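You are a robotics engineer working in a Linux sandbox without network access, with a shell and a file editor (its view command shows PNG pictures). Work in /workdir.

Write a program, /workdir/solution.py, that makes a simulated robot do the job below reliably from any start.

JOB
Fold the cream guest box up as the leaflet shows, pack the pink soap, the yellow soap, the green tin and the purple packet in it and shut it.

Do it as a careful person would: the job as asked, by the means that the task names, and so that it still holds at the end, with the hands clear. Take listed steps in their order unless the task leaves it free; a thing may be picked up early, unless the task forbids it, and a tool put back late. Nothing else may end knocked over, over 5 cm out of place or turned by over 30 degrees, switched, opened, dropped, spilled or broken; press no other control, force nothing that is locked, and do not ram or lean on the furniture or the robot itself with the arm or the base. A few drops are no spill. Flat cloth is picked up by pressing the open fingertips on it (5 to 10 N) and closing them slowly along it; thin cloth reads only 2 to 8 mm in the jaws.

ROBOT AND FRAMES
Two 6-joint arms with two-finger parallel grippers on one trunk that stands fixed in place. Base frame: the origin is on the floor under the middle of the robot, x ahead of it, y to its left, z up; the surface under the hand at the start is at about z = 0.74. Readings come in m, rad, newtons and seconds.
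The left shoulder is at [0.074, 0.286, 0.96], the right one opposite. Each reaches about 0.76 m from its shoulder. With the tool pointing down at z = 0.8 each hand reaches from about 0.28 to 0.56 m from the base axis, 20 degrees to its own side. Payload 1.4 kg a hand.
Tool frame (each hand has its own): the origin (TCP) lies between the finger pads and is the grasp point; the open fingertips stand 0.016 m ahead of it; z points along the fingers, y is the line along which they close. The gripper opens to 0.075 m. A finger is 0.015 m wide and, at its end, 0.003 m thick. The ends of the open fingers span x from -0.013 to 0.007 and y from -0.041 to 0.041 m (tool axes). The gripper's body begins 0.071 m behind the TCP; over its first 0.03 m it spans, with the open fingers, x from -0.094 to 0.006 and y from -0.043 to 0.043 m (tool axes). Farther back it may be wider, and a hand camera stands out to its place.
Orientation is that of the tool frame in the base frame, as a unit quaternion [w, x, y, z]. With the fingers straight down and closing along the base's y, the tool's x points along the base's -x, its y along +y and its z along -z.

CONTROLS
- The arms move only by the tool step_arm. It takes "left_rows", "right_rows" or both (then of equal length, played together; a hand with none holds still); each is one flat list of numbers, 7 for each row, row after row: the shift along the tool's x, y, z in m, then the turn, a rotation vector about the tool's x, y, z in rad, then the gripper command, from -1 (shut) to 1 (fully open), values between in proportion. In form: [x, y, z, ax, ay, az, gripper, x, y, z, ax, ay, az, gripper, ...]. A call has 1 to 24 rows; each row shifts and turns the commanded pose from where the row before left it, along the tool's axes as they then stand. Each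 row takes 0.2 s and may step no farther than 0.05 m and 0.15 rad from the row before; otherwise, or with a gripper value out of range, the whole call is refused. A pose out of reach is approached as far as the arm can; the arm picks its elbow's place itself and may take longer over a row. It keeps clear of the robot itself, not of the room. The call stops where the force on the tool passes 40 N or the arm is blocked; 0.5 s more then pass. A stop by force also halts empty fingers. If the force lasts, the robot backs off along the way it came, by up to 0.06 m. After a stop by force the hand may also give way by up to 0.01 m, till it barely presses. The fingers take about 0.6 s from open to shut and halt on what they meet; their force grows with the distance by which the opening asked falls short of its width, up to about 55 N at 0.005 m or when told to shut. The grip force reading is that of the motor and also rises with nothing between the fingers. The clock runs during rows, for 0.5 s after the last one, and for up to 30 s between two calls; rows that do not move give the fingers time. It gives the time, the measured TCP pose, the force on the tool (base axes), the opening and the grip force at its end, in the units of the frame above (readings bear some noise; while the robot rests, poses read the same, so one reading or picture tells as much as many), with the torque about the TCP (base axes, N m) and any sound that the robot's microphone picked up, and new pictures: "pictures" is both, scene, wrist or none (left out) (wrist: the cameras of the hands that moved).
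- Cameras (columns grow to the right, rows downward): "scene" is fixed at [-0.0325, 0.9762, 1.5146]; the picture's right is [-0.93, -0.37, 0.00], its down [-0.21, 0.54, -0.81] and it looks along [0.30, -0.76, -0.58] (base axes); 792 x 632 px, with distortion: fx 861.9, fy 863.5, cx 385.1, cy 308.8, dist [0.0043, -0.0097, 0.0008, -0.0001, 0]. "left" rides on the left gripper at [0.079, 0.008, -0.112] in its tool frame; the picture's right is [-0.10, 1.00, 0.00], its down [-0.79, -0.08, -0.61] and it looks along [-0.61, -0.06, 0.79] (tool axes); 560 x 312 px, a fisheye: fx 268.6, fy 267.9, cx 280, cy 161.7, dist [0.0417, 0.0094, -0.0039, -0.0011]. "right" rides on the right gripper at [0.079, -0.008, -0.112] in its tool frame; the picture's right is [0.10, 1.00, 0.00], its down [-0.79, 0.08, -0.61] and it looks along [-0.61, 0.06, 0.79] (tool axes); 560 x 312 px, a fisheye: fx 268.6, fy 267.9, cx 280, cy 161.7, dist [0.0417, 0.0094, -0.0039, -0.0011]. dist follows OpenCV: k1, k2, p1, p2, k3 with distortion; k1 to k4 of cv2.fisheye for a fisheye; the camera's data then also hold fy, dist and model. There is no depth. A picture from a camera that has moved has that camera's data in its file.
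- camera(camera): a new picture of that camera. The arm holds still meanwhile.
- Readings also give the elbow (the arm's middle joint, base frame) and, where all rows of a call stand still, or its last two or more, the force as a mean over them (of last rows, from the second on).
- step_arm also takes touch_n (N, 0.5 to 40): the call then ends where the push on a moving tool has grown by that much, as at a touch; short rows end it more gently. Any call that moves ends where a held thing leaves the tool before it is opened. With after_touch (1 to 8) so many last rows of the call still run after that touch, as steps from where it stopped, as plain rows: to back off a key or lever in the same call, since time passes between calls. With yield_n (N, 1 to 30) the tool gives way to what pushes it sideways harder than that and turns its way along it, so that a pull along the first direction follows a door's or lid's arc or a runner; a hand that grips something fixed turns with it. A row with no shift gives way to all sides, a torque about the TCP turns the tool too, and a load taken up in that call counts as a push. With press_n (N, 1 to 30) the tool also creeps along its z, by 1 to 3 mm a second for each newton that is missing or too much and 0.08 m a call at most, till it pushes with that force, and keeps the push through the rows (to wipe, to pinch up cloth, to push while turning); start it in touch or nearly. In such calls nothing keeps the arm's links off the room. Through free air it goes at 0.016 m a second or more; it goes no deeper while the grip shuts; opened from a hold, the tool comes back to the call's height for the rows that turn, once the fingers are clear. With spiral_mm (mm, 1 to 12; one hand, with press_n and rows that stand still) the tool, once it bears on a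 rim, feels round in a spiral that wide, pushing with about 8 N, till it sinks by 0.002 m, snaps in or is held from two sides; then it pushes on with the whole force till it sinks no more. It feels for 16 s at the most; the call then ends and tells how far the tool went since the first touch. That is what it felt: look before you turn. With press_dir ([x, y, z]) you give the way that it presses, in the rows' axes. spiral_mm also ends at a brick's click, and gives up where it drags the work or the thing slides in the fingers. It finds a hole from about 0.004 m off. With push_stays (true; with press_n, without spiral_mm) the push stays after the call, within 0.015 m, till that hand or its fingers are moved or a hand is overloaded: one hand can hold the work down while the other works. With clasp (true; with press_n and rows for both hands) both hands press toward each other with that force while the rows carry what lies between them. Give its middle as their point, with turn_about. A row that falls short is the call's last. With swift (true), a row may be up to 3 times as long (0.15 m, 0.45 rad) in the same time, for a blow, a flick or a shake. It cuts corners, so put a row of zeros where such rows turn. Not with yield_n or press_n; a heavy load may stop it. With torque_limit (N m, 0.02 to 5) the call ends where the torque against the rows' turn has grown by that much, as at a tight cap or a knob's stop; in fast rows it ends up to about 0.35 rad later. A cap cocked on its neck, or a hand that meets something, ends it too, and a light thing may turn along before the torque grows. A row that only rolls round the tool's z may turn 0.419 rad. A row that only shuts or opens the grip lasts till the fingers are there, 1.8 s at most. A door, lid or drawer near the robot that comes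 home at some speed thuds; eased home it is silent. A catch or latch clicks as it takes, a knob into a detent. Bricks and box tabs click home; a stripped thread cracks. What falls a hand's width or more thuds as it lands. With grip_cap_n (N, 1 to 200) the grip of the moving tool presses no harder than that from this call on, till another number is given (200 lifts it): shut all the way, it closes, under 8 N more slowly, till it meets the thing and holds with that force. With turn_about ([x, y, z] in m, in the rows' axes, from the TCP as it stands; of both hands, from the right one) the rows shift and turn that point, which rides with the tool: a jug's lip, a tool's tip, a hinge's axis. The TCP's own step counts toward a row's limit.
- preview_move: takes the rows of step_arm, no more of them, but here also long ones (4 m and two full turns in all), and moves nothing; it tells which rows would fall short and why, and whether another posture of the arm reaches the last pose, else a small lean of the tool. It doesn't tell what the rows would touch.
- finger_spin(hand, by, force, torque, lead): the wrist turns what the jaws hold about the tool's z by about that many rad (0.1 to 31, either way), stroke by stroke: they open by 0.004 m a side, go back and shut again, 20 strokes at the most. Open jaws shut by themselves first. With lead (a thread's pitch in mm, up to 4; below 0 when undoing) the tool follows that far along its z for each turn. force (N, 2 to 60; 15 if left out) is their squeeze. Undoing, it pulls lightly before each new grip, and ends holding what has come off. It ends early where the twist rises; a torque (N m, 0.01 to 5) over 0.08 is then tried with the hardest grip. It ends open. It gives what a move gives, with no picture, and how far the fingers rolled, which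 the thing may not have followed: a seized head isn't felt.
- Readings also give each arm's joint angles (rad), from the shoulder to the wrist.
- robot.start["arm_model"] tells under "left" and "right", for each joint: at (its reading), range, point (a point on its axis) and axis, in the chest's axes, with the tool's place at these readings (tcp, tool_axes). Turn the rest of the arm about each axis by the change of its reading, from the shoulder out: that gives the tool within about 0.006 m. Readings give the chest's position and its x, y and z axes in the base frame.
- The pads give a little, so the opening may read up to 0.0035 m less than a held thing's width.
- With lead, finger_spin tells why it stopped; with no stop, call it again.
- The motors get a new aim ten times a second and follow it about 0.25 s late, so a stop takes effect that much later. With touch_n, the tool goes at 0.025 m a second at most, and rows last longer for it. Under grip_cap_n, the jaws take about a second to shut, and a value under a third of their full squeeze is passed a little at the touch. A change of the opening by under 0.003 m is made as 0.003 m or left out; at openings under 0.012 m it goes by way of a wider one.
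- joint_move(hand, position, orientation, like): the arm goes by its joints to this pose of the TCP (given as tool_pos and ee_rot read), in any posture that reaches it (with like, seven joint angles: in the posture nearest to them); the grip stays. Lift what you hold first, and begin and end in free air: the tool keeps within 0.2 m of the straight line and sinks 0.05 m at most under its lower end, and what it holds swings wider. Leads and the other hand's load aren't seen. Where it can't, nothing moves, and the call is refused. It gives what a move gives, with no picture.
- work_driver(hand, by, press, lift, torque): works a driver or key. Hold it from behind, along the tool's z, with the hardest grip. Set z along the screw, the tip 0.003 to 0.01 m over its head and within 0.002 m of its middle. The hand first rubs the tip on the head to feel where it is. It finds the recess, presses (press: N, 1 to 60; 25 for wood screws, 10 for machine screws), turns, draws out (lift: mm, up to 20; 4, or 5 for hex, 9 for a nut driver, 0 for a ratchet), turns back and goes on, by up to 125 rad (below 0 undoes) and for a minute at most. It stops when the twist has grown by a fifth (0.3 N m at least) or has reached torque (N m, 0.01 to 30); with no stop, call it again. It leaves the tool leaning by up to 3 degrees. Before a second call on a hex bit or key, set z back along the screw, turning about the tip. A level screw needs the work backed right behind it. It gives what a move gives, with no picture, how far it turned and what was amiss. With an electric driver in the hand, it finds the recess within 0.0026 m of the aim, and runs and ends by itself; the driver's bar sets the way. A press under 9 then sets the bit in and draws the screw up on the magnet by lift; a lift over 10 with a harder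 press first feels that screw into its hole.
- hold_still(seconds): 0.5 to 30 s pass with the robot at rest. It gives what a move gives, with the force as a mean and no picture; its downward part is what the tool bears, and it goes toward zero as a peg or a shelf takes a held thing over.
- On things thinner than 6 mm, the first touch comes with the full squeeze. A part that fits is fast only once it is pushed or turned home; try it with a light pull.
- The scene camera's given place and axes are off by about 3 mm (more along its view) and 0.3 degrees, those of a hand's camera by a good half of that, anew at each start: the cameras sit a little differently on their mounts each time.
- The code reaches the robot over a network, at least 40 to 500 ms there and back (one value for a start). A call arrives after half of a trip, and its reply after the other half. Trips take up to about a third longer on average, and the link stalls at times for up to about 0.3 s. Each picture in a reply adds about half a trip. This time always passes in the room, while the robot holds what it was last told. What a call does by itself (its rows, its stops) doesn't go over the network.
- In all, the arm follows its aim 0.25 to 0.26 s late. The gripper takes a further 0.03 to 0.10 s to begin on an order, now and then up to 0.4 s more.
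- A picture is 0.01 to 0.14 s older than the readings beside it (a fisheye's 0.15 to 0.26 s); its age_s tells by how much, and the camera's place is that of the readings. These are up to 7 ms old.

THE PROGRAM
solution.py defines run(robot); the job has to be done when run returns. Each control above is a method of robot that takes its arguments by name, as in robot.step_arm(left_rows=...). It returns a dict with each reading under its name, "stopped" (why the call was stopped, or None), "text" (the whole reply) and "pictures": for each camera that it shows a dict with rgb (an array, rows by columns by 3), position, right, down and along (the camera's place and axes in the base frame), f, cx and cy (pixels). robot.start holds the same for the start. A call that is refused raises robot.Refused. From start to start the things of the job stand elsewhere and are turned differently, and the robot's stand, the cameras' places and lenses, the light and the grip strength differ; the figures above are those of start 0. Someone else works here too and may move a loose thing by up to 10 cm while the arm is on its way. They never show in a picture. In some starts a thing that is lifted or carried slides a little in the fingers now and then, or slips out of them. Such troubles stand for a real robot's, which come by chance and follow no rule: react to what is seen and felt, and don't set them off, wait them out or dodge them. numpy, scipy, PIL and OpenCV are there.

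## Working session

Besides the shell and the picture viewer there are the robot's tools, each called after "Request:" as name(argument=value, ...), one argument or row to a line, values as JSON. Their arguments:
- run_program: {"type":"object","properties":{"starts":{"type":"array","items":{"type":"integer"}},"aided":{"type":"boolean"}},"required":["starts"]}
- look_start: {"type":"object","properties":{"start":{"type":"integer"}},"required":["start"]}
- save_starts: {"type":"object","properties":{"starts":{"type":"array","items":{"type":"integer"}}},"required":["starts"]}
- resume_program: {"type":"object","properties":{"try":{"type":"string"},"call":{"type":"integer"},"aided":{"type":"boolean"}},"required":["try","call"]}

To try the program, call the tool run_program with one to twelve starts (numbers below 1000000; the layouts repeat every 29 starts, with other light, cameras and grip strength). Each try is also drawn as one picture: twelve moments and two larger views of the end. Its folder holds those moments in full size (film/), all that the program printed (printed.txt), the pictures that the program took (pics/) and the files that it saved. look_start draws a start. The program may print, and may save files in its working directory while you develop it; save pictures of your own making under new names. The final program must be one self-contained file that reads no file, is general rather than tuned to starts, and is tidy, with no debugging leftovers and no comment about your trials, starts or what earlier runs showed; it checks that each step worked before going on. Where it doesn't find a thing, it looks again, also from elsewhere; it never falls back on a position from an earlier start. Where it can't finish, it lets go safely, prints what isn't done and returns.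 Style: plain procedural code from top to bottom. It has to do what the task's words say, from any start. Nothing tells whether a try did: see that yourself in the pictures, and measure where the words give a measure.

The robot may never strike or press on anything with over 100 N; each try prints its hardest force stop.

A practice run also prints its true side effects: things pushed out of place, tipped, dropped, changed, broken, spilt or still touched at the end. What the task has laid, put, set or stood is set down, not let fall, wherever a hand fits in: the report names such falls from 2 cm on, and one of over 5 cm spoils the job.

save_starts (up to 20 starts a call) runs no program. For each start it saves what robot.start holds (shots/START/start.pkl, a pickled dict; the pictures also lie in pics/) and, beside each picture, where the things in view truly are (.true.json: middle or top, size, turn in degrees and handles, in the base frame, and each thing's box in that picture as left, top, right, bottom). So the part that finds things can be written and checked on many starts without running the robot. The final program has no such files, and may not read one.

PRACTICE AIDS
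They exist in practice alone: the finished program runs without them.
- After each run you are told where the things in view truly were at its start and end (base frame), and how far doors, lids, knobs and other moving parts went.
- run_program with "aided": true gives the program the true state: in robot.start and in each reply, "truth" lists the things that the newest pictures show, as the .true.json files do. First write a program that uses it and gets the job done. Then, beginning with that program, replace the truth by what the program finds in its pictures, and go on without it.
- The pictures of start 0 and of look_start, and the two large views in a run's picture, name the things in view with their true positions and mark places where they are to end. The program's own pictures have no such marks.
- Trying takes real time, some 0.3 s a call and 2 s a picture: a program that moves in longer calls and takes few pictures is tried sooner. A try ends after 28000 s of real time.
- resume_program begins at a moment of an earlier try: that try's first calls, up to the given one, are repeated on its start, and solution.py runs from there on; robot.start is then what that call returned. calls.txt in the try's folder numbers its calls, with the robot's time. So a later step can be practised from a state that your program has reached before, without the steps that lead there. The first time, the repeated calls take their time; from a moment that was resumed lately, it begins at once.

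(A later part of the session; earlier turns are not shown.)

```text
truly, at the start (base frame, m): cream guest box middle [0.446, 0.125, 0.741], turned 13.0 degrees; pink soap middle [0.408, -0.189, 0.756], turned -116.0 degrees; cream guest box inside top [0.446, 0.127, 0.743], turned 13.0 degrees; yellow soap middle [0.37, -0.264, 0.756], turned -116.0 degrees; green tin middle [0.476, -0.223, 0.755], turned -116.0 degrees; purple packet middle [0.438, -0.298, 0.756], turned -116.0 degrees; cream guest box left side middle [0.343, 0.101, 0.741], turned to 0.0 degrees (shut 90.0, open 0.0); cream guest box left front ear middle [0.363, 0.016, 0.741], turned to -0.0 degrees (shut 90.0, open 0.0); cream guest box left back ear middle [0.324, 0.185, 0.741], turned to 0.0 degrees (shut 90.0, open 0.0); cream guest box front wall middle [0.465, 0.041, 0.741], turned to -0.0 degrees (shut 90.0, open 0.0); cream guest box wall top middle [0.471, 0.019, 0.741], turned to -0.0 degrees (shut 90.0, open 0.0); cherry wood tray middle [0.423, -0.243, 0.746], turned -116.0 degrees; cream guest box inner wall middle [0.476, -0.003, 0.741], turned to 0.0 degrees (shut 90.0, open 0.0); cream guest box left lid wing middle [0.314, 0.269, 0.741], turned to 0.0 degrees (shut 90.0, open 0.0); cream guest box back wall middle [0.426, 0.209, 0.741], turned to -0.0 degrees (shut 90.0, open 0.0); cream guest box lid middle [0.408, 0.288, 0.741], turned to 0.0 degrees (shut 90.0, open 0.0)
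truly, at the end (base frame, m): cream guest box middle [0.379, 0.081, 0.741], turned -9.0 degrees; cream guest box inside top [0.379, 0.083, 0.743], turned -9.0 degrees; cherry wood tray middle [0.423, -0.243, 0.746], turned -116.0 degrees; cream guest box wall top middle [0.369, 0.018, 0.78], turned to 94.9 degrees (shut 90.0, open 0.0); cream guest box left back ear middle [0.325, 0.154, 0.761], turned to 89.3 degrees (shut 90.0, open 0.0); cream guest box front wall middle [0.368, 0.015, 0.761], turned to 89.3 degrees (shut 90.0, open 0.0); cream guest box left front ear middle [0.307, 0.028, 0.761], turned to 89.5 degrees (shut 90.0, open 0.0); cream guest box inner wall middle [0.369, 0.022, 0.761], turned to 84.0 degrees (shut 90.0, open 0.0); cream guest box back wall middle [0.389, 0.148, 0.761], turned to 87.0 degrees (shut 90.0, open 0.0); cream guest box left lid wing middle [0.299, 0.099, 0.763], turned to 92.0 degrees (shut 90.0, open 0.0); cream guest box left side middle [0.293, 0.095, 0.761], turned to 90.2 degrees (shut 90.0, open 0.0); cream guest box lid middle [0.38, 0.088, 0.777], turned to 96.1 degrees (shut 90.0, open 0.0); cream guest box right side middle [0.464, 0.067, 0.761], turned to 89.7 degrees (shut 90.0, open 0.0)
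truly, parts that move: cream guest box left side turns from 90 (shut) to 0 (open) degrees: 0 at the start, 0 to 142.2 on the way, 90.2 at the end; cream guest box left front ear turns from 90 (shut) to 0 (open) degrees: -0 at the start, -12.6 to 147 on the way, 89.5 at the end; cream guest box left back ear turns from 90 (shut) to 0 (open) degrees: 0 at the start, -13 to 146.6 on the way, 89.3 at the end; cream guest box front wall turns from 90 (shut) to 0 (open) degrees: -0 at the start, -1.6 to 90 on the way, 89.3 at the end; cream guest box wall top turns from 90 (shut) to 0 (open) degrees: -0 at the start, -0.1 to 98.2 on the way, 94.9 at the end; cream guest box inner wall turns from 90 (shut) to 0 (open) degrees: 0 at the start, -1.3 to 110.2 on the way, 84 at the end; cream guest box left lid wing turns from 90 (shut) to 0 (open) degrees: 0 at the start, 0 to 155 on the way, 92 at the end; cream guest box back wall turns from 90 (shut) to 0 (open) degrees: -0 at the start, -0.2 to 90.7 on the way, 87 at the end
the box is folded, packed and shut

start 263: the program ran to its end; ended at 1642 s after 739 calls; force stops 1, the hardest at 40 N; side effects: none; picture: runs/089_start263/film.png
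truly, at the start (base frame, m): cream guest box middle [0.524, 0.194, 0.741], turned -13.0 degrees; pink soap middle [0.401, -0.181, 0.756], turned -3.0 degrees; cream guest box inside top [0.525, 0.195, 0.743], turned -13.0 degrees; yellow soap middle [0.485, -0.185, 0.756], turned -3.0 degrees; green tin middle [0.404, -0.106, 0.755], turned -3.0 degrees; purple packet middle [0.488, -0.109, 0.756], turned -3.0 degrees; cream guest box left front ear middle [0.402, 0.131, 0.741], turned to -0.0 degrees (shut 90.0, open 0.0); muddy handkerchief middle [0.147, -0.582, 0.761], its own corners [[0.267, -0.502, 0.761], [0.074, -0.462, 0.761], [0.033, -0.657, 0.761], [0.226, -0.697, 0.761]], 100% lying open; cream guest box left side middle [0.421, 0.217, 0.741], turned to 0.0 degrees (shut 90.0, open 0.0); cream guest box inner wall middle [0.496, 0.065, 0.741], turned to 0.0 degrees (shut 90.0, open 0.0); cream guest box wall top middle [0.501, 0.087, 0.741], turned to -0.0 degrees (shut 90.0, open 0.0); cream guest box front wall middle [0.506, 0.109, 0.741], turned to -0.0 degrees (shut 90.0, open 0.0); cherry wood tray middle [0.444, -0.145, 0.746], turned -3.0 degrees; damp guest towel middle [0.502, -0.622, 0.775], its own corners [[0.593, -0.591, 0.763], [0.494, -0.536, 0.763], [0.344, -0.714, 0.763], [0.599, -0.728, 0.764]], 49% lying open; cream guest box left back ear middle [0.44, 0.3, 0.741], turned to 0.0 degrees (shut 90.0, open 0.0); cream guest box right front ear middle [0.609, 0.085, 0.741], turned to -0.0 degrees (shut 90.0, open 0.0)
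truly, at the end (base frame, m): cream guest box middle [0.381, 0.078, 0.742], turned -11.0 degrees; cream guest box inside top [0.381, 0.079, 0.743], turned -11.0 degrees; cherry wood tray middle [0.445, -0.145, 0.746], turned -3.0 degrees; cream guest box wall top middle [0.369, 0.015, 0.78], turned to 95.0 degrees (shut 90.0, open 0.0); cream guest box front wall middle [0.368, 0.012, 0.761], turned to 89.2 degrees (shut 90.0, open 0.0); cream guest box left back ear middle [0.33, 0.152, 0.761], turned to 89.3 degrees (shut 90.0, open 0.0); cream guest box left front ear middle [0.308, 0.027, 0.761], turned to 89.5 degrees (shut 90.0, open 0.0); cream guest box inner wall middle [0.37, 0.019, 0.761], turned to 83.9 degrees (shut 90.0, open 0.0); cream guest box back wall middle [0.394, 0.144, 0.761], turned to 87.0 degrees (shut 90.0, open 0.0); cream guest box left lid wing middle [0.302, 0.099, 0.763], turned to 92.0 degrees (shut 90.0, open 0.0); cream guest box left side middle [0.296, 0.094, 0.761], turned to 90.1 degrees (shut 90.0, open 0.0); cream guest box lid middle [0.382, 0.085, 0.777], turned to 96.1 degrees (shut 90.0, open 0.0); muddy handkerchief middle [0.147, -0.582, 0.761], its own corners [[0.267, -0.502, 0.761], [0.074, -0.462, 0.761], [0.033, -0.657, 0.761], [0.226, -0.697, 0.761]], 100% lying open; cream guest box right side middle [0.466, 0.061, 0.761], turned to 89.7 degrees (shut 90.0, open 0.0); damp guest towel middle [0.502, -0.622, 0.775], its own corners [[0.593, -0.591, 0.763], [0.494, -0.536, 0.763], [0.344, -0.714, 0.763], [0.599, -0.728, 0.764]], 49% lying open
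truly, parts that move: cream guest box left front ear turns from 90 (shut) to 0 (open) degrees: -0 at the start, -20.8 to 147.6 on the way, 89.5 at the end; cream guest box left side turns from 90 (shut) to 0 (open) degrees: 0 at the start, 0 to 145.3 on the way, 90.1 at the end; cream guest box inner wall turns from 90 (shut) to 0 (open) degrees: 0 at the start, -3.9 to 101.8 on the way, 83.9 at the end; cream guest box wall top turns from 90 (shut) to 0 (open) degrees: -0 at the start, -0.1 to 98.2 on the way, 95 at the end; cream guest box front wall turns from 90 (shut) to 0 (open) degrees: -0 at the start, -1.8 to 90.3 on the way, 89.2 at the end; cream guest box left back ear turns from 90 (shut) to 0 (open) degrees: 0 at the start, -21.2 to 146.5 on the way, 89.3 at the end; cream guest box right front ear turns from 90 (shut) to 0 (open) degrees: -0 at the start, -18.5 to 146.6 on the way, 89.5 at the end; cream guest box left lid wing turns from 90 (shut) to 0 (open) degrees: 0 at the start, 0 to 155.3 on the way, 92 at the end
lock_front was stopped: stopped in row 5 (right hand): the force on the tool passed its limit at 40 N (the readings are from after the stop)
the box is folded, packed and shut

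start 264: the program ran to its end; ended at 1365 s after 721 calls; force stops 0; side effects: none; picture: runs/089_start264/film.png
truly, at the start (base frame, m): cream guest box middle [0.477, 0.217, 0.741], turned 34.0 degrees; pink soap middle [0.35, -0.181, 0.756], turned -13.0 degrees; cream guest box inside top [0.476, 0.218, 0.743], turned 34.0 degrees; yellow soap middle [0.432, -0.199, 0.756], turned -13.0 degrees; green tin middle [0.366, -0.107, 0.755], turned -13.0 degrees; purple packet middle [0.448, -0.125, 0.756], turned -13.0 degrees; cherry wood tray middle [0.399, -0.153, 0.746], turned -13.0 degrees; cream guest box left side middle [0.39, 0.157, 0.741], turned to 0.0 degrees (shut 90.0, open 0.0); cream guest box left back ear middle [0.342, 0.228, 0.741], turned to 0.0 degrees (shut 90.0, open 0.0); cream guest box left front ear middle [0.439, 0.085, 0.741], turned to -0.0 degrees (shut 90.0, open 0.0); cream guest box left lid wing middle [0.302, 0.303, 0.741], turned to 0.0 degrees (shut 90.0, open 0.0); cream guest box back wall middle [0.429, 0.288, 0.741], turned to -0.0 degrees (shut 90.0, open 0.0); cream guest box front wall middle [0.526, 0.146, 0.741], turned to -0.0 degrees (shut 90.0, open 0.0); cream guest box lid middle [0.383, 0.355, 0.741], turned to -0.0 degrees (shut 90.0, open 0.0); cream guest box wall top middle [0.539, 0.127, 0.741], turned to -0.0 degrees (shut 90.0, open 0.0); cream guest box inner wall middle [0.551, 0.108, 0.741], turned to 0.0 degrees (shut 90.0, open 0.0)
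truly, at the end (base frame, m): cream guest box middle [0.388, 0.085, 0.741], turned -8.0 degrees; cream guest box inside top [0.388, 0.086, 0.743], turned -8.0 degrees; cherry wood tray middle [0.399, -0.153, 0.746], turned -13.0 degrees; cream guest box wall top middle [0.379, 0.022, 0.78], turned to 95.0 degrees (shut 90.0, open 0.0); cream guest box front wall middle [0.378, 0.019, 0.761], turned to 89.3 degrees (shut 90.0, open 0.0); cream guest box left front ear middle [0.317, 0.031, 0.761], turned to 89.5 degrees (shut 90.0, open 0.0); cream guest box inner wall middle [0.379, 0.026, 0.761], turned to 84.0 degrees (shut 90.0, open 0.0); cream guest box back wall middle [0.398, 0.152, 0.761], turned to 87.0 degrees (shut 90.0, open 0.0); cream guest box left lid wing middle [0.308, 0.102, 0.763], turned to 91.4 degrees (shut 90.0, open 0.0); cream guest box left side middle [0.302, 0.097, 0.761], turned to 89.7 degrees (shut 90.0, open 0.0); cream guest box lid middle [0.389, 0.092, 0.777], turned to 96.1 degrees (shut 90.0, open 0.0); muddy handkerchief middle [0.147, -0.582, 0.761], its own corners [[0.267, -0.502, 0.761], [0.074, -0.462, 0.761], [0.033, -0.657, 0.761], [0.226, -0.697, 0.761]], 100% lying open; cream guest box right side middle [0.473, 0.072, 0.761], turned to 89.7 degrees (shut 90.0, open 0.0); damp guest towel middle [0.502, -0.622, 0.775], its own corners [[0.593, -0.591, 0.763], [0.494, -0.536, 0.763], [0.344, -0.714, 0.763], [0.599, -0.728, 0.764]], 49% lying open
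truly, parts that move: cream guest box left side turns from 90 (shut) to 0 (open) degrees: 0 at the start, 0 to 141.4 on the way, 89.7 at the end; cream guest box left back ear turns from 90 (shut) to 0 (open) degrees: 0 at the start, -11.4 to 146.6 on the way, 89.3 at the end; cream guest box left front ear turns from 90 (shut) to 0 (open) degrees: -0 at the start, -11 to 146.8 on the way, 89.5 at the end; cream guest box left lid wing turns from 90 (shut) to 0 (open) degrees: 0 at the start, 0 to 154.4 on the way, 91.4 at the end; cream guest box back wall turns from 90 (shut) to 0 (open) degrees: -0 at the start, -0.2 to 90.7 on the way, 87 at the end; cream guest box front wall turns from 90 (shut) to 0 (open) degrees: -0 at the start, -1.9 to 90.9 on the way, 89.3 at the end; cream guest box lid turns from 90 (shut) to 0 (open) degrees: -0 at the start, -0 to 96.1 on the way, 96.1 at the end; cream guest box wall top turns from 90 (shut) to 0 (open) degrees: -0 at the start, -0.1 to 98.7 on the way, 95 at the end
the box is folded, packed and shut

start 265: the program ran to its end; ended at 1901 s after 852 calls; force stops 0; side effects: none; picture: runs/089_start265/film.png
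truly, at the start (base frame, m): cream guest box middle [0.478, 0.199, 0.741], turned -18.0 degrees; pink soap middle [0.398, -0.18, 0.756], turned 12.0 degrees; cream guest box inside top [0.479, 0.201, 0.743], turned -18.0 degrees; yellow soap middle [0.48, -0.163, 0.756], turned 12.0 degrees; green tin middle [0.383, -0.105, 0.755], turned 12.0 degrees; purple packet middle [0.465, -0.088, 0.756], turned 12.0 degrees; cream guest box left front ear middle [0.351, 0.148, 0.741], turned to -0.0 degrees (shut 90.0, open 0.0); damp guest towel middle [0.502, -0.622, 0.775], its own corners [[0.593, -0.591, 0.763], [0.494, -0.536, 0.763], [0.344, -0.714, 0.763], [0.599, -0.728, 0.764]], 49% lying open; muddy handkerchief middle [0.147, -0.582, 0.761], its own corners [[0.267, -0.502, 0.761], [0.074, -0.462, 0.761], [0.033, -0.657, 0.761], [0.226, -0.697, 0.761]], 100% lying open; cream guest box left side middle [0.377, 0.232, 0.741], turned to 0.0 degrees (shut 90.0, open 0.0); cream guest box wall top middle [0.445, 0.095, 0.741], turned to -0.0 degrees (shut 90.0, open 0.0); cream guest box front wall middle [0.452, 0.117, 0.741], turned to -0.0 degrees (shut 90.0, open 0.0); cream guest box inner wall middle [0.438, 0.074, 0.741], turned to 0.0 degrees (shut 90.0, open 0.0); cream guest box left back ear middle [0.404, 0.313, 0.741], turned to 0.0 degrees (shut 90.0, open 0.0); cream guest box back wall middle [0.505, 0.281, 0.741], turned to -0.0 degrees (shut 90.0, open 0.0); cream guest box right front ear middle [0.552, 0.083, 0.741], turned to -0.0 degrees (shut 90.0, open 0.0)
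truly, at the end (base frame, m): cream guest box middle [0.385, 0.079, 0.741], turned -8.0 degrees; cream guest box inside top [0.385, 0.081, 0.743], turned -8.0 degrees; cherry wood tray middle [0.432, -0.134, 0.746], turned 12.0 degrees; cream guest box wall top middle [0.376, 0.016, 0.78], turned to 95.0 degrees (shut 90.0, open 0.0); cream guest box front wall middle [0.376, 0.013, 0.761], turned to 89.3 degrees (shut 90.0, open 0.0); cream guest box left front ear middle [0.314, 0.025, 0.761], turned to 89.5 degrees (shut 90.0, open 0.0); cream guest box inner wall middle [0.377, 0.02, 0.761], turned to 84.0 degrees (shut 90.0, open 0.0); cream guest box back wall middle [0.394, 0.146, 0.761], turned to 87.0 degrees (shut 90.0, open 0.0); cream guest box left lid wing middle [0.304, 0.095, 0.763], turned to 91.9 degrees (shut 90.0, open 0.0); cream guest box left side middle [0.299, 0.091, 0.761], turned to 89.9 degrees (shut 90.0, open 0.0); cream guest box lid middle [0.385, 0.086, 0.777], turned to 96.1 degrees (shut 90.0, open 0.0); muddy handkerchief middle [0.147, -0.582, 0.761], its own corners [[0.267, -0.502, 0.761], [0.074, -0.462, 0.761], [0.033, -0.657, 0.761], [0.226, -0.697, 0.761]], 100% lying open; cream guest box right side middle [0.47, 0.068, 0.761], turned to 89.7 degrees (shut 90.0, open 0.0); damp guest towel middle [0.502, -0.622, 0.775], its own corners [[0.593, -0.591, 0.763], [0.494, -0.536, 0.763], [0.344, -0.714, 0.763], [0.599, -0.728, 0.764]], 49% lying open
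truly, parts that move: cream guest box left front ear turns from 90 (shut) to 0 (open) degrees: -0 at the start, -10.8 to 146.1 on the way, 89.5 at the end; cream guest box left side turns from 90 (shut) to 0 (open) degrees: 0 at the start, 0 to 141.3 on the way, 89.9 at the end; cream guest box wall top turns from 90 (shut) to 0 (open) degrees: -0 at the start, -0.1 to 98.4 on the way, 95 at the end; cream guest box front wall turns from 90 (shut) to 0 (open) degrees: -0 at the start, -3.3 to 90.1 on the way, 89.3 at the end; cream guest box inner wall turns from 90 (shut) to 0 (open) degrees: 0 at the start, -4.2 to 110 on the way, 84 at the end; cream guest box left back ear turns from 90 (shut) to 0 (open) degrees: 0 at the start, -11.2 to 146.4 on the way, 89.3 at the end; cream guest box back wall turns from 90 (shut) to 0 (open) degrees: -0 at the start, -0.2 to 90.7 on the way, 87 at the end; cream guest box right front ear turns from 90 (shut) to 0 (open) degrees: -0 at the start, -27 to 146.7 on the way, 89.5 at the end
turn_up was stopped: the right side is not between the fingers
twist_wing was stopped: the left lid wing is not between the fingers
pack was stopped: the yellow soap is not between the fingers
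the box is folded, packed and shut
```

```bash
cd /workdir; sed -n '100,262p' src/70_fold.py
```

```text
def lift_front_edge():
    for _ in range(6):
        look_at_flap(FRONT_FLAP, -4, 50)
        if box.folds['wall top'] + box.folds['inner wall'] > 8:
            return
        carefully('left', pinch_up, FRONT_FLAP)
        box.folds['inner wall'] = 3.0
    raise RuntimeError('the front edge did not come up')


def raise_front():
    """Grip the inner wall, crease the wall top, and draw the front wall up behind it."""
    def rolled(total, force):
        return to(on_inner_wall(5, total - 19, 14, radius), from_front(90 - total, pitch), push=(0, force, 0))

    def drawn(wall, total, force):
        return to(on_inner_wall(wall, (total - wall) / 2, (total - wall) / 2, radius), from_front(90 - total, pitch),
                  push=np.r_[0, force * cos_sin(wall)[::-1]])

    flap = flap_of('inner wall', (0, -105.6), -90, 0, FRONT_FLAP.length)
    arms['right'].finger = flap.outer_finger
    for pitch in (20, 27, 34):      # the arm reaches farther if the hand leans toward it
        if can_hold('right', on_inner_wall(5, 84, 14, 34), from_front(-13, pitch), box.pose):
            break
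    radius = scoop('right', flap, box.folds['wall top'] + box.folds['inner wall'], 40, from_front(40, pitch)) - 6.8
    arms['right'].squeeze = True
    move('right', rolled(52, 4), rolled(74, 4), WAIT)
    move('right', rolled(103, 1), WAIT)
    move('right', drawn(5, 100, 0), drawn(17, 96, 6), drawn(30, 94, 6), drawn(50, 92, 5), drawn(70, 90, 4),
         drawn(84, 88, 4), WAIT)
    move('right', drawn(65, 90, 2), drawn(42, 90, 0))
    arms['right'].squeeze = False
    move('right', to(gap=20), WAIT, WAIT, to(on_inner_wall(42, 24, 24, 55)))


def push_front_by_inner_wall(wall, top, inner):
    """Push the front wall upright with the back of the inner finger, so that the inner wall tips over the ears."""
    def pushing(folds, force, off=HALF):
        return to(on_inner_wall(*folds, 32, off) + [FRONT_X, 0, 0], push=np.r_[0, force * cos_sin(sum(folds))[::-1]])

    arms['right'].finger = -FRONT_FLAP.outer_finger
    travel('right', on_inner_wall(wall, top, inner, 55, 12) + [FRONT_X, 0, 0], from_front(32), 42)
    move('right', pushing((wall, top, inner), 0, off=12))
    move('right', pushing((wall, top, inner), 0), pushing((65, 52, 10), 1), pushing((77, 66, 13), 2.5),
         to((FRONT_X, -33, 44), from_front(30), 44, (0, -0.5, -5.5)), WAIT, speed=10)


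def push_front_by_its_face(wall):
    """Where the inner wall is creased already, the outer finger pushes the front up and the inner one it down."""
    def pushing(fold, force, off=HALF):
        y, z = [66.5, HALF] + 24 * cos_sin(fold) + off * cos_sin(fold - 90)
        return to((FRONT_X, -y, z), push=(0, force, 0))

    arms['right'].finger = FRONT_FLAP.outer_finger
    before = pushing(wall, 0, off=12)
    travel('right', before['p'] - 80 * from_front(42)[:, 2], from_front(42), 72)
    move('right', before, pushing(wall, 0), pushing(70, 2), pushing(84, 4), WAIT, speed=12)
    move('right', to(gap=56), to(gap=40), to((FRONT_X, -68, 24), from_front(20), 38), WAIT,
         to((FRONT_X, -68, 21), from_front(0), 32, (0, 2.5, -3)), to((FRONT_X, -68, 12), gap=29), WAIT, speed=5, turn=5)


def press_inner_wall_down():
    """Bear on the inner wall ever harder, till its crease gives and the finger drops to the base."""
    for height in range(37, -20, -7):
        goal = measured_tip('right')[2] - 5
        if goal < 14:
            return
        inside = np.sqrt(max(0, 32 ** 2 - (43 - goal) ** 2))
        try:
            move('right', to((FRONT_X, inside - 61, height), from_front(np.clip(1.3 * (goal - 22), 0, 30)),
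                             inside + 12, (0, -2 - (43 - goal) / 12, -7)))
        except InterruptedError:
            break
    if measured_tip('right')[2] > 24:
        raise InterruptedError('the inner wall did not go down')


def astride(gap, height, force=0):
    """The right fingers on both sides of the front wall, the outer one against it."""
    return to((FRONT_X, max(gap, 9) / 2 - 68, height), from_front(0.35 * max(0, gap - 12)), gap, (0, 0, -force))


def slide_tabs_in():
    """Shut the double wall with a light grip and slide down it, so that the inner pad takes the inner wall along."""
    move('right', astride(14, 18), WAIT, speed=5)
    move('right', astride(8, 18), *[WAIT] * 5)
    if read_gap('right') < 9.8:
        force = min(job.reading['right_gripper_force'] + 3, 20)
        move('right', astride(8, 12, 0.6 * force), WAIT, astride(8, 8, force), WAIT, WAIT, speed=3)
    move('right', to(push=(0, 0, -8)), to(gap=14), WAIT, WAIT, to(push=NO_PUSH))


def press_wall_top():
    travel('right', (FRONT_X, -62, 60), from_front(0), 0)
    move('right', WAIT, to((FRONT_X, -62, 43)), to(push=(0, 1, -18)), WAIT, WAIT, speed=5)
    move('right', to(push=NO_PUSH), to((FRONT_X, -63, 85)), speed=20)


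def lock_front():
    """Fold the inner wall down inside, close the fingers on the double wall and get its tabs into the slots."""
    wall, top, inner = (box.folds[name] for name in LOCKED_FRONT)
    if top + inner > 75:
        push_front_by_its_face(wall)
    else:
        push_front_by_inner_wall(wall, top, inner)
        press_inner_wall_down()
    arms['right'].finger = 0
    for gap, height in ((32, 14), (25, 12), (19, 11), (14, 10)):
        move('right', astride(gap, height, 5), WAIT, WAIT)
        if read_gap('right') > gap + 7:
            raise InterruptedError('the double wall did not close')
    for _ in range(6):
        if not job.clicks:
            slide_tabs_in()
    move('right', to(gap=24, push=NO_PUSH), WAIT, WAIT)
    move('right', to((FRONT_X, -63, 62)), speed=20)
    press_wall_top()


def fold_front():
    free_hands()
    bring_to_work_place(22)
    if box.folds['wall top'] + box.folds['inner wall'] <= 8:
        watch_box()
        lift_front_edge()
        job.clicks = 0
    pin('left', (-24, 24, CARD), attitude(0, 27, 90), 24)
    for _ in range(8):
        look_from('right', *FRONT_VIEW, FRONT_STATES)
        check_pin()
        wall = box.folds['front wall']
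        carefully('right', raise_front if wall < 15 else lock_front if wall < 78 else press_wall_top)
        if job.clicks:
            box.folds.update(LOCKED_FRONT)
            box.folds.update({f'{side} {part}': 89.0 for side in SIDE.values() for part in ('side', 'front ear')})
            unpin('left')
            look_from('left', (0, 130, 90), attitude(45))
            return
    raise RuntimeError('the tabs of the front wall did not lock')


# ---------------------------------------------------------------------------------- the lid

def on_lid(wall, total, radius, off=0, x=0):
    """A point of the lid, or off its inner face, for a fold of the back wall and a total of wall and lid."""
    return np.r_[x, [66.5, HALF] + 39.1 * cos_sin(wall) + radius * cos_sin(total) + off * cos_sin(total + 90)]


def lid_push(total, force):
    return np.r_[0, force * cos_sin(total + 90)]


def lid_states(walls, lids):
    return [{'back wall': wall, 'lid': lid} for wall in np.arange(*walls, 5.0) for lid in np.arange(*lids, 1.5)]


def pin_base(yaw=0):
    """Have the right hand hold the base down, with the box turned by yaw."""
    if room.work_place[2] != yaw or not arms['right'].pinning or has_slid('right'):
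        free_hands()
        x, y, _ = room.folding_place
        room.work_place = np.array([np.clip(390, x, x + 0.4 * abs(yaw)), max(y - 40, EASIEST_PLACE[1]), yaw])
```

```bash
cd /workdir && cat src/20_move.py; cat dev/hook.py; cat dev/mk.sh
```

```text
# ---------------------------------------------------------------------------------- moving

FINGERTIP = np.array([2.0, 0, 16])
NO_PUSH = (0, 0, 0)
WAIT = {}


def to(p=None, R=None, gap=None, push=None):
    """A waypoint in the box frame: fingertip, attitude, opening, force to exert. What is left out stays."""
    values = dict(p=p, R=R, gap=gap, push=push)
    return {name: np.array(value, float) for name, value in values.items() if value is not None}


def take_reading(reply):
    job.reading = reply
    job.clicks += reply['text'].partition('heard:')[2].count('click')


def hold_still(seconds):
    take_reading(job.robot.hold_still(seconds=seconds))


def read_pose(hand):
    w, x, y, z = job.reading[hand + '_ee_rot']
    return 1e3 * np.array(job.reading[hand + '_tool_pos']) - TABLE, Rotation.from_quat([x, y, z, w]).as_matrix()


def read_gap(hand):
    return 1e3 * job.reading[hand + '_gripper_width']


def link_angles(hand, p, R):
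    """The angles of the links while the motors read this tool pose."""
    near = np.array(job.reading[hand + '_joint angles'])[JOINTS]
    return inverse(arms[hand].nominal, p, R, near)[0] + arms[hand].give


def sag(chain, q):
    """How far the arm's own weight turns each link beyond its motor."""
    _, R, points, axes = forward(chain, q)
    centres = np.array([(points[1] + points[2]) / 2, (points[2] + points[3]) / 2, points[3], points[4],
                        points[5] + 30 * R[:, 2]])
    lever = np.array([LINK_WEIGHT[max(j - 1, 0):] @ (centres[max(j - 1, 0):] - points[j]) for j in range(6)])
    return FLEX * (lever[:, 0] * axes[:, 1] - lever[:, 1] * axes[:, 0])


def set_up(robot):
    job.robot, job.reading, job.clicks = robot, robot.start, 0
    box.pose, box.folds = np.zeros(3), dict.fromkeys(PANELS, 0.0)
    room.scene_camera, room.things, room.far_side = {}, {}, np.full(len(CELL_Y), CELL_X[-1])
    room.shelf_margin = 22
    for hand, arm in arms.items():
        arm.nominal = arm.chain = nominal_chain(robot.start, hand)
        arm.errors, arm.give, arm.heading = np.zeros(17), np.zeros(6), np.zeros(6)
        p, R = arm.command = read_pose(hand)
        arm.give = sag(arm.nominal, link_angles(hand, p, R))
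        arm.q = link_angles(hand, p, R)
        arm.gap, arm.push, arm.finger, arm.pinning = read_gap(hand), np.zeros(3), 0, None
        arm.squeeze = arm.astray = False
        camera = camera_of(robot.start['pictures'][hand])
        arm.mount = R.T @ (camera['p'] - p), R.T @ camera['R']


def from_box(points, pose):
    return np.asarray(points) @ rot_z(pose[2]).T + [pose[0], pose[1], 0]


def into_box(points, pose):
    return (np.asarray(points) - [pose[0], pose[1], 0]) @ rot_z(pose[2])


def guided_point(hand, gap):
    """The point that waypoints lead: between the fingertips, or the tip of finger -1 or 1."""
    return FINGERTIP + [0, arms[hand].finger * gap / 2, 0]


def tip_at(hand, q, gap):
    p, R = forward(arms[hand].chain, q)[:2]
    return into_box(p + R @ guided_point(hand, gap), box.pose), rot_z(-box.pose[2]) @ R


def aimed_tip(hand):
    return tip_at(hand, arms[hand].q, arms[hand].gap)


def measured_tip(hand):
    return tip_at(hand, link_angles(hand, *read_pose(hand)), read_gap(hand))[0]


def posture(hand, p, R, gap, near, pose):
    """Joint angles and their margin for a waypoint, with the box at this pose."""
    R = rot_z(pose[2]) @ R
    return inverse(arms[hand].chain, from_box(p, pose) - R @ guided_point(hand, gap), R, near)


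def best_posture(hand, p, R, gap, pose):
    tries = [posture(hand, p, R, gap, MID_POSTURE + [0, 0, 0, 0, 0, roll], pose) for roll in (-1.2, 1.2)]
    return max(tries, key=lambda found: found[1])


def can_hold(hand, p, R, pose):
    """Whether the arm reaches a waypoint with ease, clear of its shelf and of what stands behind the box."""
    arm = arms[hand]
    q, margin = best_posture(hand, p, R, 30, pose)
    if margin < 0.1:
        return False
    as_read, truly = (np.vstack(arm_parts(chain, q, 30)[:-1]) for chain in (arm.nominal, arm.chain))
    return (shelf_clearance(as_read) > room.shelf_margin and shelf_clearance(truly) > 6
            and (truly @ [1, 0, -0.5, 1] < np.interp(truly[:, 1], CELL_Y, room.far_side)).all())


def grip_value(hand):
    return -1.0 if arms[hand].squeeze else float(np.clip(arms[hand].gap / 37.5 - 1, -1, 1))


def motor_row(hand, p, R, gap, push):
    """What to tell the motors so that the soft arm reaches a waypoint and pushes as asked."""
    arm = arms[hand]
    q, margin = posture(hand, p, R, gap, arm.q, box.pose)
    if margin < -0.2:
        raise InterruptedError('out of reach')
    arm.heading = np.clip(arm.heading + (q - arm.q) / 0.004, -1, 1)
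    arm.q, arm.gap, arm.push = q, float(gap), push
    _, _, points, axes = forward(arm.chain, q)
    torque = np.cross(axes, from_box(p, box.pose) - points) @ (rot_z(box.pose[2]) @ push)
    arm.give = sag(arm.nominal, q) - FLEX * torque - PLAY * arm.heading
    motors = q - arm.give + torque / STIFFNESS + LAG * arm.heading
    aim = forward(arm.nominal, np.clip(motors, *(arm.nominal['limits'] + [0.07, -0.07]).T))
    return aim[0], aim[1], grip_value(hand)


def rows_needed(start, end, speed, turn):
    change = (end['push'] - start['push']) @ start['R']
    angle = np.degrees(np.linalg.norm(rotation_vector(start['R'].T @ end['R'])))
    return int(np.ceil(max(1, np.linalg.norm(end['p'] - start['p']) / speed,
                           angle / turn + 0.6 * np.linalg.norm(change[:2]),
                           np.linalg.norm(change / [2.5, 2.5, 6]))))


def plan_rows(paths, speed, turn):
    now = {hand: to(*aimed_tip(hand), arms[hand].gap, arms[hand].push) for hand in paths}
    rows = {hand: [] for hand in paths}
    for k in range(max(map(len, paths.values()))):
        goal = {hand: {**now[hand], **path[min(k, len(path) - 1)]} for hand, path in paths.items()}
        count = max(rows_needed(now[hand], goal[hand], speed, turn) for hand in paths)
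        for hand in paths:
            start, end = now[hand], goal[hand]
            twist = rotation_vector(start['R'].T @ end['R'])
            for s in np.arange(1, count + 1) / count:
                p, gap, push = (start[name] * (1 - s) + end[name] * s for name in ('p', 'gap', 'push'))
                rows[hand].append(motor_row(hand, p, start['R'] @ rotation(twist * s), gap, push))
        now = goal
    return list(zip(*rows.values()))


def play_rows(hands, rows, options):
    """Send one call's worth of rows and return how many of them are done."""
    numbers = {hand + '_rows': [] for hand in hands}
    sources, done = [], 0
    while len(sources) < 24 and done < len(rows):
        steps = []
        for hand, (p, R, _) in zip(hands, rows[done]):
            p0, R0 = arms[hand].command
            steps.append(np.r_[R0.T @ (p - p0), rotation_vector(R0.T @ R)])
        excess = max(1, *[max(np.linalg.norm(s[:3]) / 49, np.linalg.norm(s[3:]) / 0.149) for s in steps])
        for hand, step, row in zip(hands, np.array(steps) / excess, rows[done]):
            p0, R0 = arms[hand].command
            arms[hand].command = p0 + R0 @ step[:3], R0 @ rotation(step[3:])
            numbers[hand + '_rows'] += [*map(float, step[:3] / 1e3), *map(float, step[3:]), row[2]]
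        sources.append(done)
        done += excess == 1
    take_reading(job.robot.step_arm(**numbers, **options))
    text = job.reading['text']
    for hand in hands:
        arms[hand].astray |= f'{hand} hand out of reach' in text
    if "would meet the robot's body" in text:
        room.shelf_margin = min(room.shelf_margin + 6, 34)
    stop = job.reading['stopped']
    if stop and 'left the tool' in text:    # as card does all the time, while it folds
        if 'stopped in row ' in text:
            done = max(1, sources[int(text.split('stopped in row ')[1].split()[0]) - 1])
        take_up_after_stop({hand: row[:2] for hand, row in zip(hands, rows[min(done, len(rows) - 1)])})
    elif stop:
        take_up_after_stop({hand: read_pose(hand) for hand in hands})
        raise InterruptedError(stop.split(';')[0])
    return done


def set_command(hand, pose):
    """Tell the robot outright which pose the motors are to aim at; tell whether it took the order."""
    x, y, z, w = Rotation.from_matrix(pose[1]).as_quat()
    try:
        take_reading(job.robot.joint_move(hand=hand, position=((pose[0] + TABLE) / 1e3).tolist(),
                                          orientation=[w, x, y, z], like=list(job.reading[hand + '_joint angles'])))
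    except job.robot.Refused:
        arms[hand].astray = True
        return False
    arms[hand].astray = bool(job.reading['stopped'])
    arms[hand].command = read_pose(hand) if arms[hand].astray else pose
    return not arms[hand].astray


def take_up_after_stop(moving):
    """A stop makes both hands slack: give the resting one its command again, and the moving ones these poses."""
    poses = {**{hand: arms[hand].command for hand in HANDS if hand not in moving}, **moving}
    for _ in range(3):
        for hand in HANDS:
            arms[hand].command = read_pose(hand)
        if all([set_command(hand, pose) for hand, pose in poses.items()]):
            return


def start_afresh(hand):
    """Plan from where the hand really is."""
    arm = arms[hand]
    arm.q, arm.gap, arm.push = link_angles(hand, *read_pose(hand)), read_gap(hand), np.zeros(3)


def move_together(paths, speed=36, turn=7.5, **options):
    """Lead hands through their waypoints, by speed and turn a row. A stop raises InterruptedError."""
    try:
        rows = plan_rows(paths, speed, turn)
        while rows:
            rows = rows[play_rows(list(paths), rows, options):]
    except InterruptedError:
        for hand in paths:
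            start_afresh(hand)
        raise


def move(hand, *path, **options):
    move_together({hand: path}, **options)


def rise(hand, height):
    x, y, z = aimed_tip(hand)[0]
    if z < height - 1:
        move(hand, to(push=NO_PUSH), to([x, y, height]))


def catch_up(hand, tolerance):
    """Friction leaves the hand short of its aim: lead it on, level, till it is there."""
    goal = aimed_tip(hand)[0]
    for _ in range(3):
        missing = (goal - measured_tip(hand)) * [1, 1, 0]
        if np.linalg.norm(missing) < tolerance:
            return
        move(hand, to(aimed_tip(hand)[0] + missing), WAIT, speed=10)


def travel(hand, p, R, gap):
    """Go straight to a waypoint in free air, rolling the wrist the way that its range allows."""
    drift = abs(link_angles(hand, *read_pose(hand)) - arms[hand].q).max()
    if (arms[hand].astray or drift > 0.025) and set_command(hand, read_pose(hand)):
        start_afresh(hand)
    start, q_start = aimed_tip(hand)[0], arms[hand].q
    q_end = best_posture(hand, p, R, gap, box.pose)[0]
    between = [to(start * (1 - s) + np.array(p) * s, tip_at(hand, q_start * (1 - s) + q_end * s, gap)[1], gap)
               for s in (0.25, 0.5, 0.75)]
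    move(hand, *between, to(p, R, gap))
    if arms[hand].astray:
        set_command(hand, arms[hand].command)


def let_go(hand):
    """Stop pushing, open a little and draw the fingers back along their length."""
    arms[hand].finger, arms[hand].squeeze = 0, False
    for _ in range(3):
        p, R = aimed_tip(hand)
        try:
            return move(hand, to(push=NO_PUSH), to(gap=min(75, read_gap(hand) + 14)), WAIT, WAIT, to(p - 50 * R[:, 2]),
                        speed=12, grip_cap_n=200)
        except InterruptedError as reason:
            print(f'the {hand} hand is caught: {reason}')


def carefully(hand, step, *details):
    """Carry out a step; if the hand is stopped on the way, take it back so that the step can be tried again."""
    try:
        step(*details)
    except InterruptedError as reason:
        print(f'{step.__name__} was stopped: {reason}')
        let_go(hand)
        return False
    return True


# ======================= practice hooks (not part of the final program) =======================
import pickle, sys, time, os, traceback
np.set_printoptions(precision=1, suppress=True, linewidth=200)
OLDEST = '081'
D = dict(T={}, old={}, gauge=None, n=0, fresh=set())
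SHORT = {'left side': 'LS', 'right side': 'RS', 'left front ear': 'lfe', 'right front ear': 'rfe', 'left back ear': 'lbe', 'right back ear': 'rbe', 'front wall': 'FW', 'wall top': 'WT', 'inner wall': 'IW', 'back wall': 'BW', 'lid': 'LID', 'left lid wing': 'lw', 'right lid wing': 'rw', 'lid flap': 'fl'}
def log(*a):
    with open('log.txt', 'a') as f: f.write(' '.join(map(str, (f"{job.reading['time_s']:.0f}",) + a)) + '\n')
def print(*a): log('PRINT', *a)
def note(r):
    for t in r.get('truth', []): n = t['name'].replace('cream guest box ', ''); D['T'][n] = t; D['fresh'].add(n)
def fmt(v, n=0): return ','.join(f'{x:.{n}f}' for x in v)
def true_pose():
    b = D['T'].get('cream guest box')
    if not b: return None
    t = np.r_[np.array(b['centre'][:2]) * 1e3, b['yaw']]
    if D['gauge'] is None: return t
    e0, t0 = D['gauge']; return np.r_[from_box(into_box([t[0], t[1], 0], t0), e0)[:2], t[2] - t0[2] + e0[2]]
def pose_err():
    t = true_pose()
    return np.zeros(3) if t is None else np.r_[into_box([t[0], t[1], 0], box.pose)[:2], wrapped(t[2] - box.pose[2])]
def changed():
    out = []
    for k, v in SHORT.items():
        if k in D['T'] and abs(D['T'][k]['now'] - D['old'].get(k, 0)) > 1.4: D['old'][k] = D['T'][k]['now']; out.append(f"{v}={D['old'][k]:.0f}")
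    return ' '.join(out)
class Spy:
    def __init__(s, r): s.r = r; s.start = r.start; s.Refused = getattr(r, 'Refused', KeyError); s.calls = 0; note(r.start)
    def __getattr__(s, name):
        def call(**k):
            try: r = getattr(s.r, name)(**k)
            except s.Refused as e: log('   !! refused', name, str(e)[:150]); raise
            note(r); s.calls += 1
            if name in ('step_arm', 'joint_move'):
                extra = [l.replace('out of reach, approached as far as the arm can', 'OOR')[:160] for l in r['text'].split('\n') if l and not l.startswith(('time_s', 'left_', 'right_', 'chest', 'stops so')) and 'joints allow' not in l]
                if extra: log('   !!', name[0], [e.replace('; the commanded pose is now the measured one', '') for e in extra])
            return r
        return call
_move_together = move_together
def move_together(paths, **k):
    _move_together(paths, **k)
    f = sys._getframe(1)
    if f.f_code.co_name == 'move': f = f.f_back
    if f.f_code.co_name in ('travel', 'rise'):
        for h in paths:
            with open('track.txt', 'a') as o: o.write(f"{h[0] == 'r':d} " + ' '.join(f'{x:.4f}' for x in np.r_[job.reading['time_s'], arms[h].q, arms[h].heading, link_angles(h, *read_pose(h)) - arms[h].q]) + '\n')
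        return
    e = pose_err(); r = job.reading
    log('.', f.f_code.co_name[:9], *[f"{h[0]}:{fmt(measured_tip(h), 1)} F{fmt(np.array(r[h + '_wrist_force']) @ rot_z(box.pose[2]))} g{read_gap(h):.1f}/{r[h + '_gripper_force']:.0f}" for h in paths], 'box' + fmt(e) if abs(e).max() > 2 else '', changed())
_take_view = take_view; VIEWS = []
def take_view(c):
    v = _take_view(c); VIEWS.append({k: x for k, x in v.items() if k != 'edges'}); del VIEWS[:-4]; return v
_fit_box = fit_box
def fit_box(*a, **k):
    r = _fit_box(*a, **k); D['views'] = [{n: x for n, x in v.items() if n != 'edges'} for v in a[0]]; D['q'] = D.get('q', '') + f'{r.found:.0f}/{r.share:.2f}/{min(r.lead, 99):.0f} '; return r
_look = look
def look(hand, *choices):
    loose = [k for s in choices for k in s[0]]
    before = box.pose.copy(), dict(box.folds); D['fresh'] = set(); D['q'] = ''
    try: _look(hand, *choices)
    finally:
        D['n'] += 1; T = {k: D['T'][k]['now'] for k in SHORT if k in D['fresh']}
        pickle.dump(dict(views=D['views'], before=before, loose=choices, after=(box.pose, box.folds), true=(true_pose(), T), known={k: D['T'][k]['now'] for k in SHORT if k in D['T']}), open(f"look{D['n']:02d}.pkl", 'wb'))
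        log(f"LOOK{D['n']}", fmt(box.pose), 'e' + fmt(pose_err(), 1), D['q'], *[f"{SHORT[k]}={box.folds[k]:.0f}" + (f"({T[k]:.0f})" if k in T else '') for k in SHORT if k in loose or k in T and abs(T[k] - box.folds[k]) > 5])
_fit_arm = fit_arm
def fit_arm(h, s):
    r = _fit_arm(h, s); D['cal' + h] = f"{h[0]} n{len(s)} res{r:.2f}"; return r
_calibrate = calibrate
def calibrate(n):
    _calibrate(n); D['gauge'] = None; t = true_pose()
    if t is not None: D['gauge'] = box.pose.copy(), t
    log('CAL', D.get('calleft'), D.get('calright'), *[fmt(arms[h].errors[11:14], 1) for h in HANDS])
_survey_table = survey_table
def survey_table():
    _survey_table(); pickle.dump((VIEWS, box.pose, room.clearance), open('survey.pkl', 'wb')); log('SURVEY', room.near_edge, room.far_side.min())
_choose_first_side = choose_first_side
def choose_first_side():
    r = _choose_first_side(); log('PLAN', fmt(box.pose), '->', fmt(r[0]), r[1].name, r[1].heading, 'work', fmt(room.work_place)); return r
_find_in_view = find_in_view
def find_in_view(v, name):
    r = _find_in_view(v, name); t = D['T'].get(name); D['m'] = D.get('m', 0) + 1; e = ''
    if t and r and D['gauge']: e = 'e' + fmt(from_box(into_box(np.array(t['centre']) * 1e3 - TABLE, D['gauge'][1]), D['gauge'][0]) - r[0] * [1, 1, 0]) + f" yaw{r[1]}({t['yaw']:.0f}) tilt{t.get('tilt')}"
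    pickle.dump(({k: x for k, x in v.items() if k != 'edges'}, name, r, t), open(f"find{D['m']:02d}.pkl", 'wb'))
    log(f"FIND{D['m']}", name[:4], r and fmt(into_box(r[0], box.pose)[:2]), e); return r
def mark(name):
    pickle.dump((arms, box, room, D, {k: v for k, v in vars(job).items() if k not in ('robot', 'reading')}), open(f'state_{name}.pkl', 'wb')); log('MARK', name, 'call', job.robot.calls)
def restore(folder, name):
    a, b, r, d, j = pickle.load(open(f'/workdir/runs/{folder}/state_{name}.pkl', 'rb'))
    for h in HANDS: vars(arms[h]).update(vars(a[h]))
    vars(box).update(vars(b)); vars(room).update(vars(r)); D.update(d); vars(job).update(j)
    job.robot.calls = int([l for l in open(f'/workdir/runs/{folder}/log.txt') if f'MARK {name} ' in l][0].split()[-1])
def _marked(f):
    def g(*a): mark(f.__name__ + ('R' if a == (1,) and f.__name__ == 'fold_wing' else '')); return f(*a)
    g.__name__ = f.__name__
    return g
for _n in ('fold_side', 'fold_ears', 'fold_front', 'fold_wing', 'fold_lid', 'fold_back_wall', 'fold_lid_flap', 'pack_things', 'shut_lid', 'lock_front', 'tuck_flap'):
    if _n in globals(): globals()[_n] = _marked(globals()[_n])
def prepare(robot):
    if robot.start.get('time_s', 1) == 0 and 'arm_model' in robot.start: return set_up(robot)
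    job.robot, job.reading = robot, robot.start
    if 'left_tool_pos' not in robot.start: job.reading = robot.hold_still(seconds=.5)
_run = globals().get('run')
def run(robot):
    robot = Spy(robot)
    try:
        if "main" in globals() and robot.start.get('time_s', 1) != 0: prepare(robot); main()
        else: _run(robot)
    except Exception: log('ERR', repr(sys.exc_info()[1]), [(f.name, f.lineno) for f in traceback.extract_tb(sys.exc_info()[2])][::-1])
    log('END cpu', round(time.process_time()), changed())
def auto_restore():
    import glob
    best = []
    for f in glob.glob('/workdir/runs/*/log.txt'):
        if f.split('/')[-2] < OLDEST or os.path.dirname(f) == os.getcwd(): continue
        seen = set()
        for l in open(f).readlines()[::-1]:
            w = l.split()
            if len(w) > 2 and w[1] == 'MARK' and w[2] not in seen:
                seen.add(w[2]); p = os.path.dirname(f) + f'/state_{w[2]}.pkl'
                if abs(float(w[0]) - job.robot.start['time_s']) < 25 and os.path.exists(p):
                    a = pickle.load(open(p, 'rb'))[0]
                    best.append((abs(float(w[0]) - job.robot.start['time_s']) + sum(np.linalg.norm(a[h].command[0] - read_pose(h)[0]) for h in HANDS) / 20, f.split('/')[-2], w[2], int(w[-1])))
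    _, folder, name, calls = min(best); restore(folder, name); job.robot.calls = calls; log('RESUMED', folder, name); return name
_match_stance = match_stance
def match_stance(views, thing, place):
    r = _match_stance(views, thing, place); D['st'] = D.get('st', 0) + 1
    pickle.dump(([{n: x for n, x in v.items() if n != 'edges'} for v in views], thing, place), open(f"stance{D['st']}.pkl", 'wb'))
    log('STANCE', thing.hue, f'{r[0]:.2f}', fmt(r[1][:2]), r[2]); return r
cd /workdir; cat src/*.py dev/hook.py ${1:+dev/$1.py} > solution.py
```

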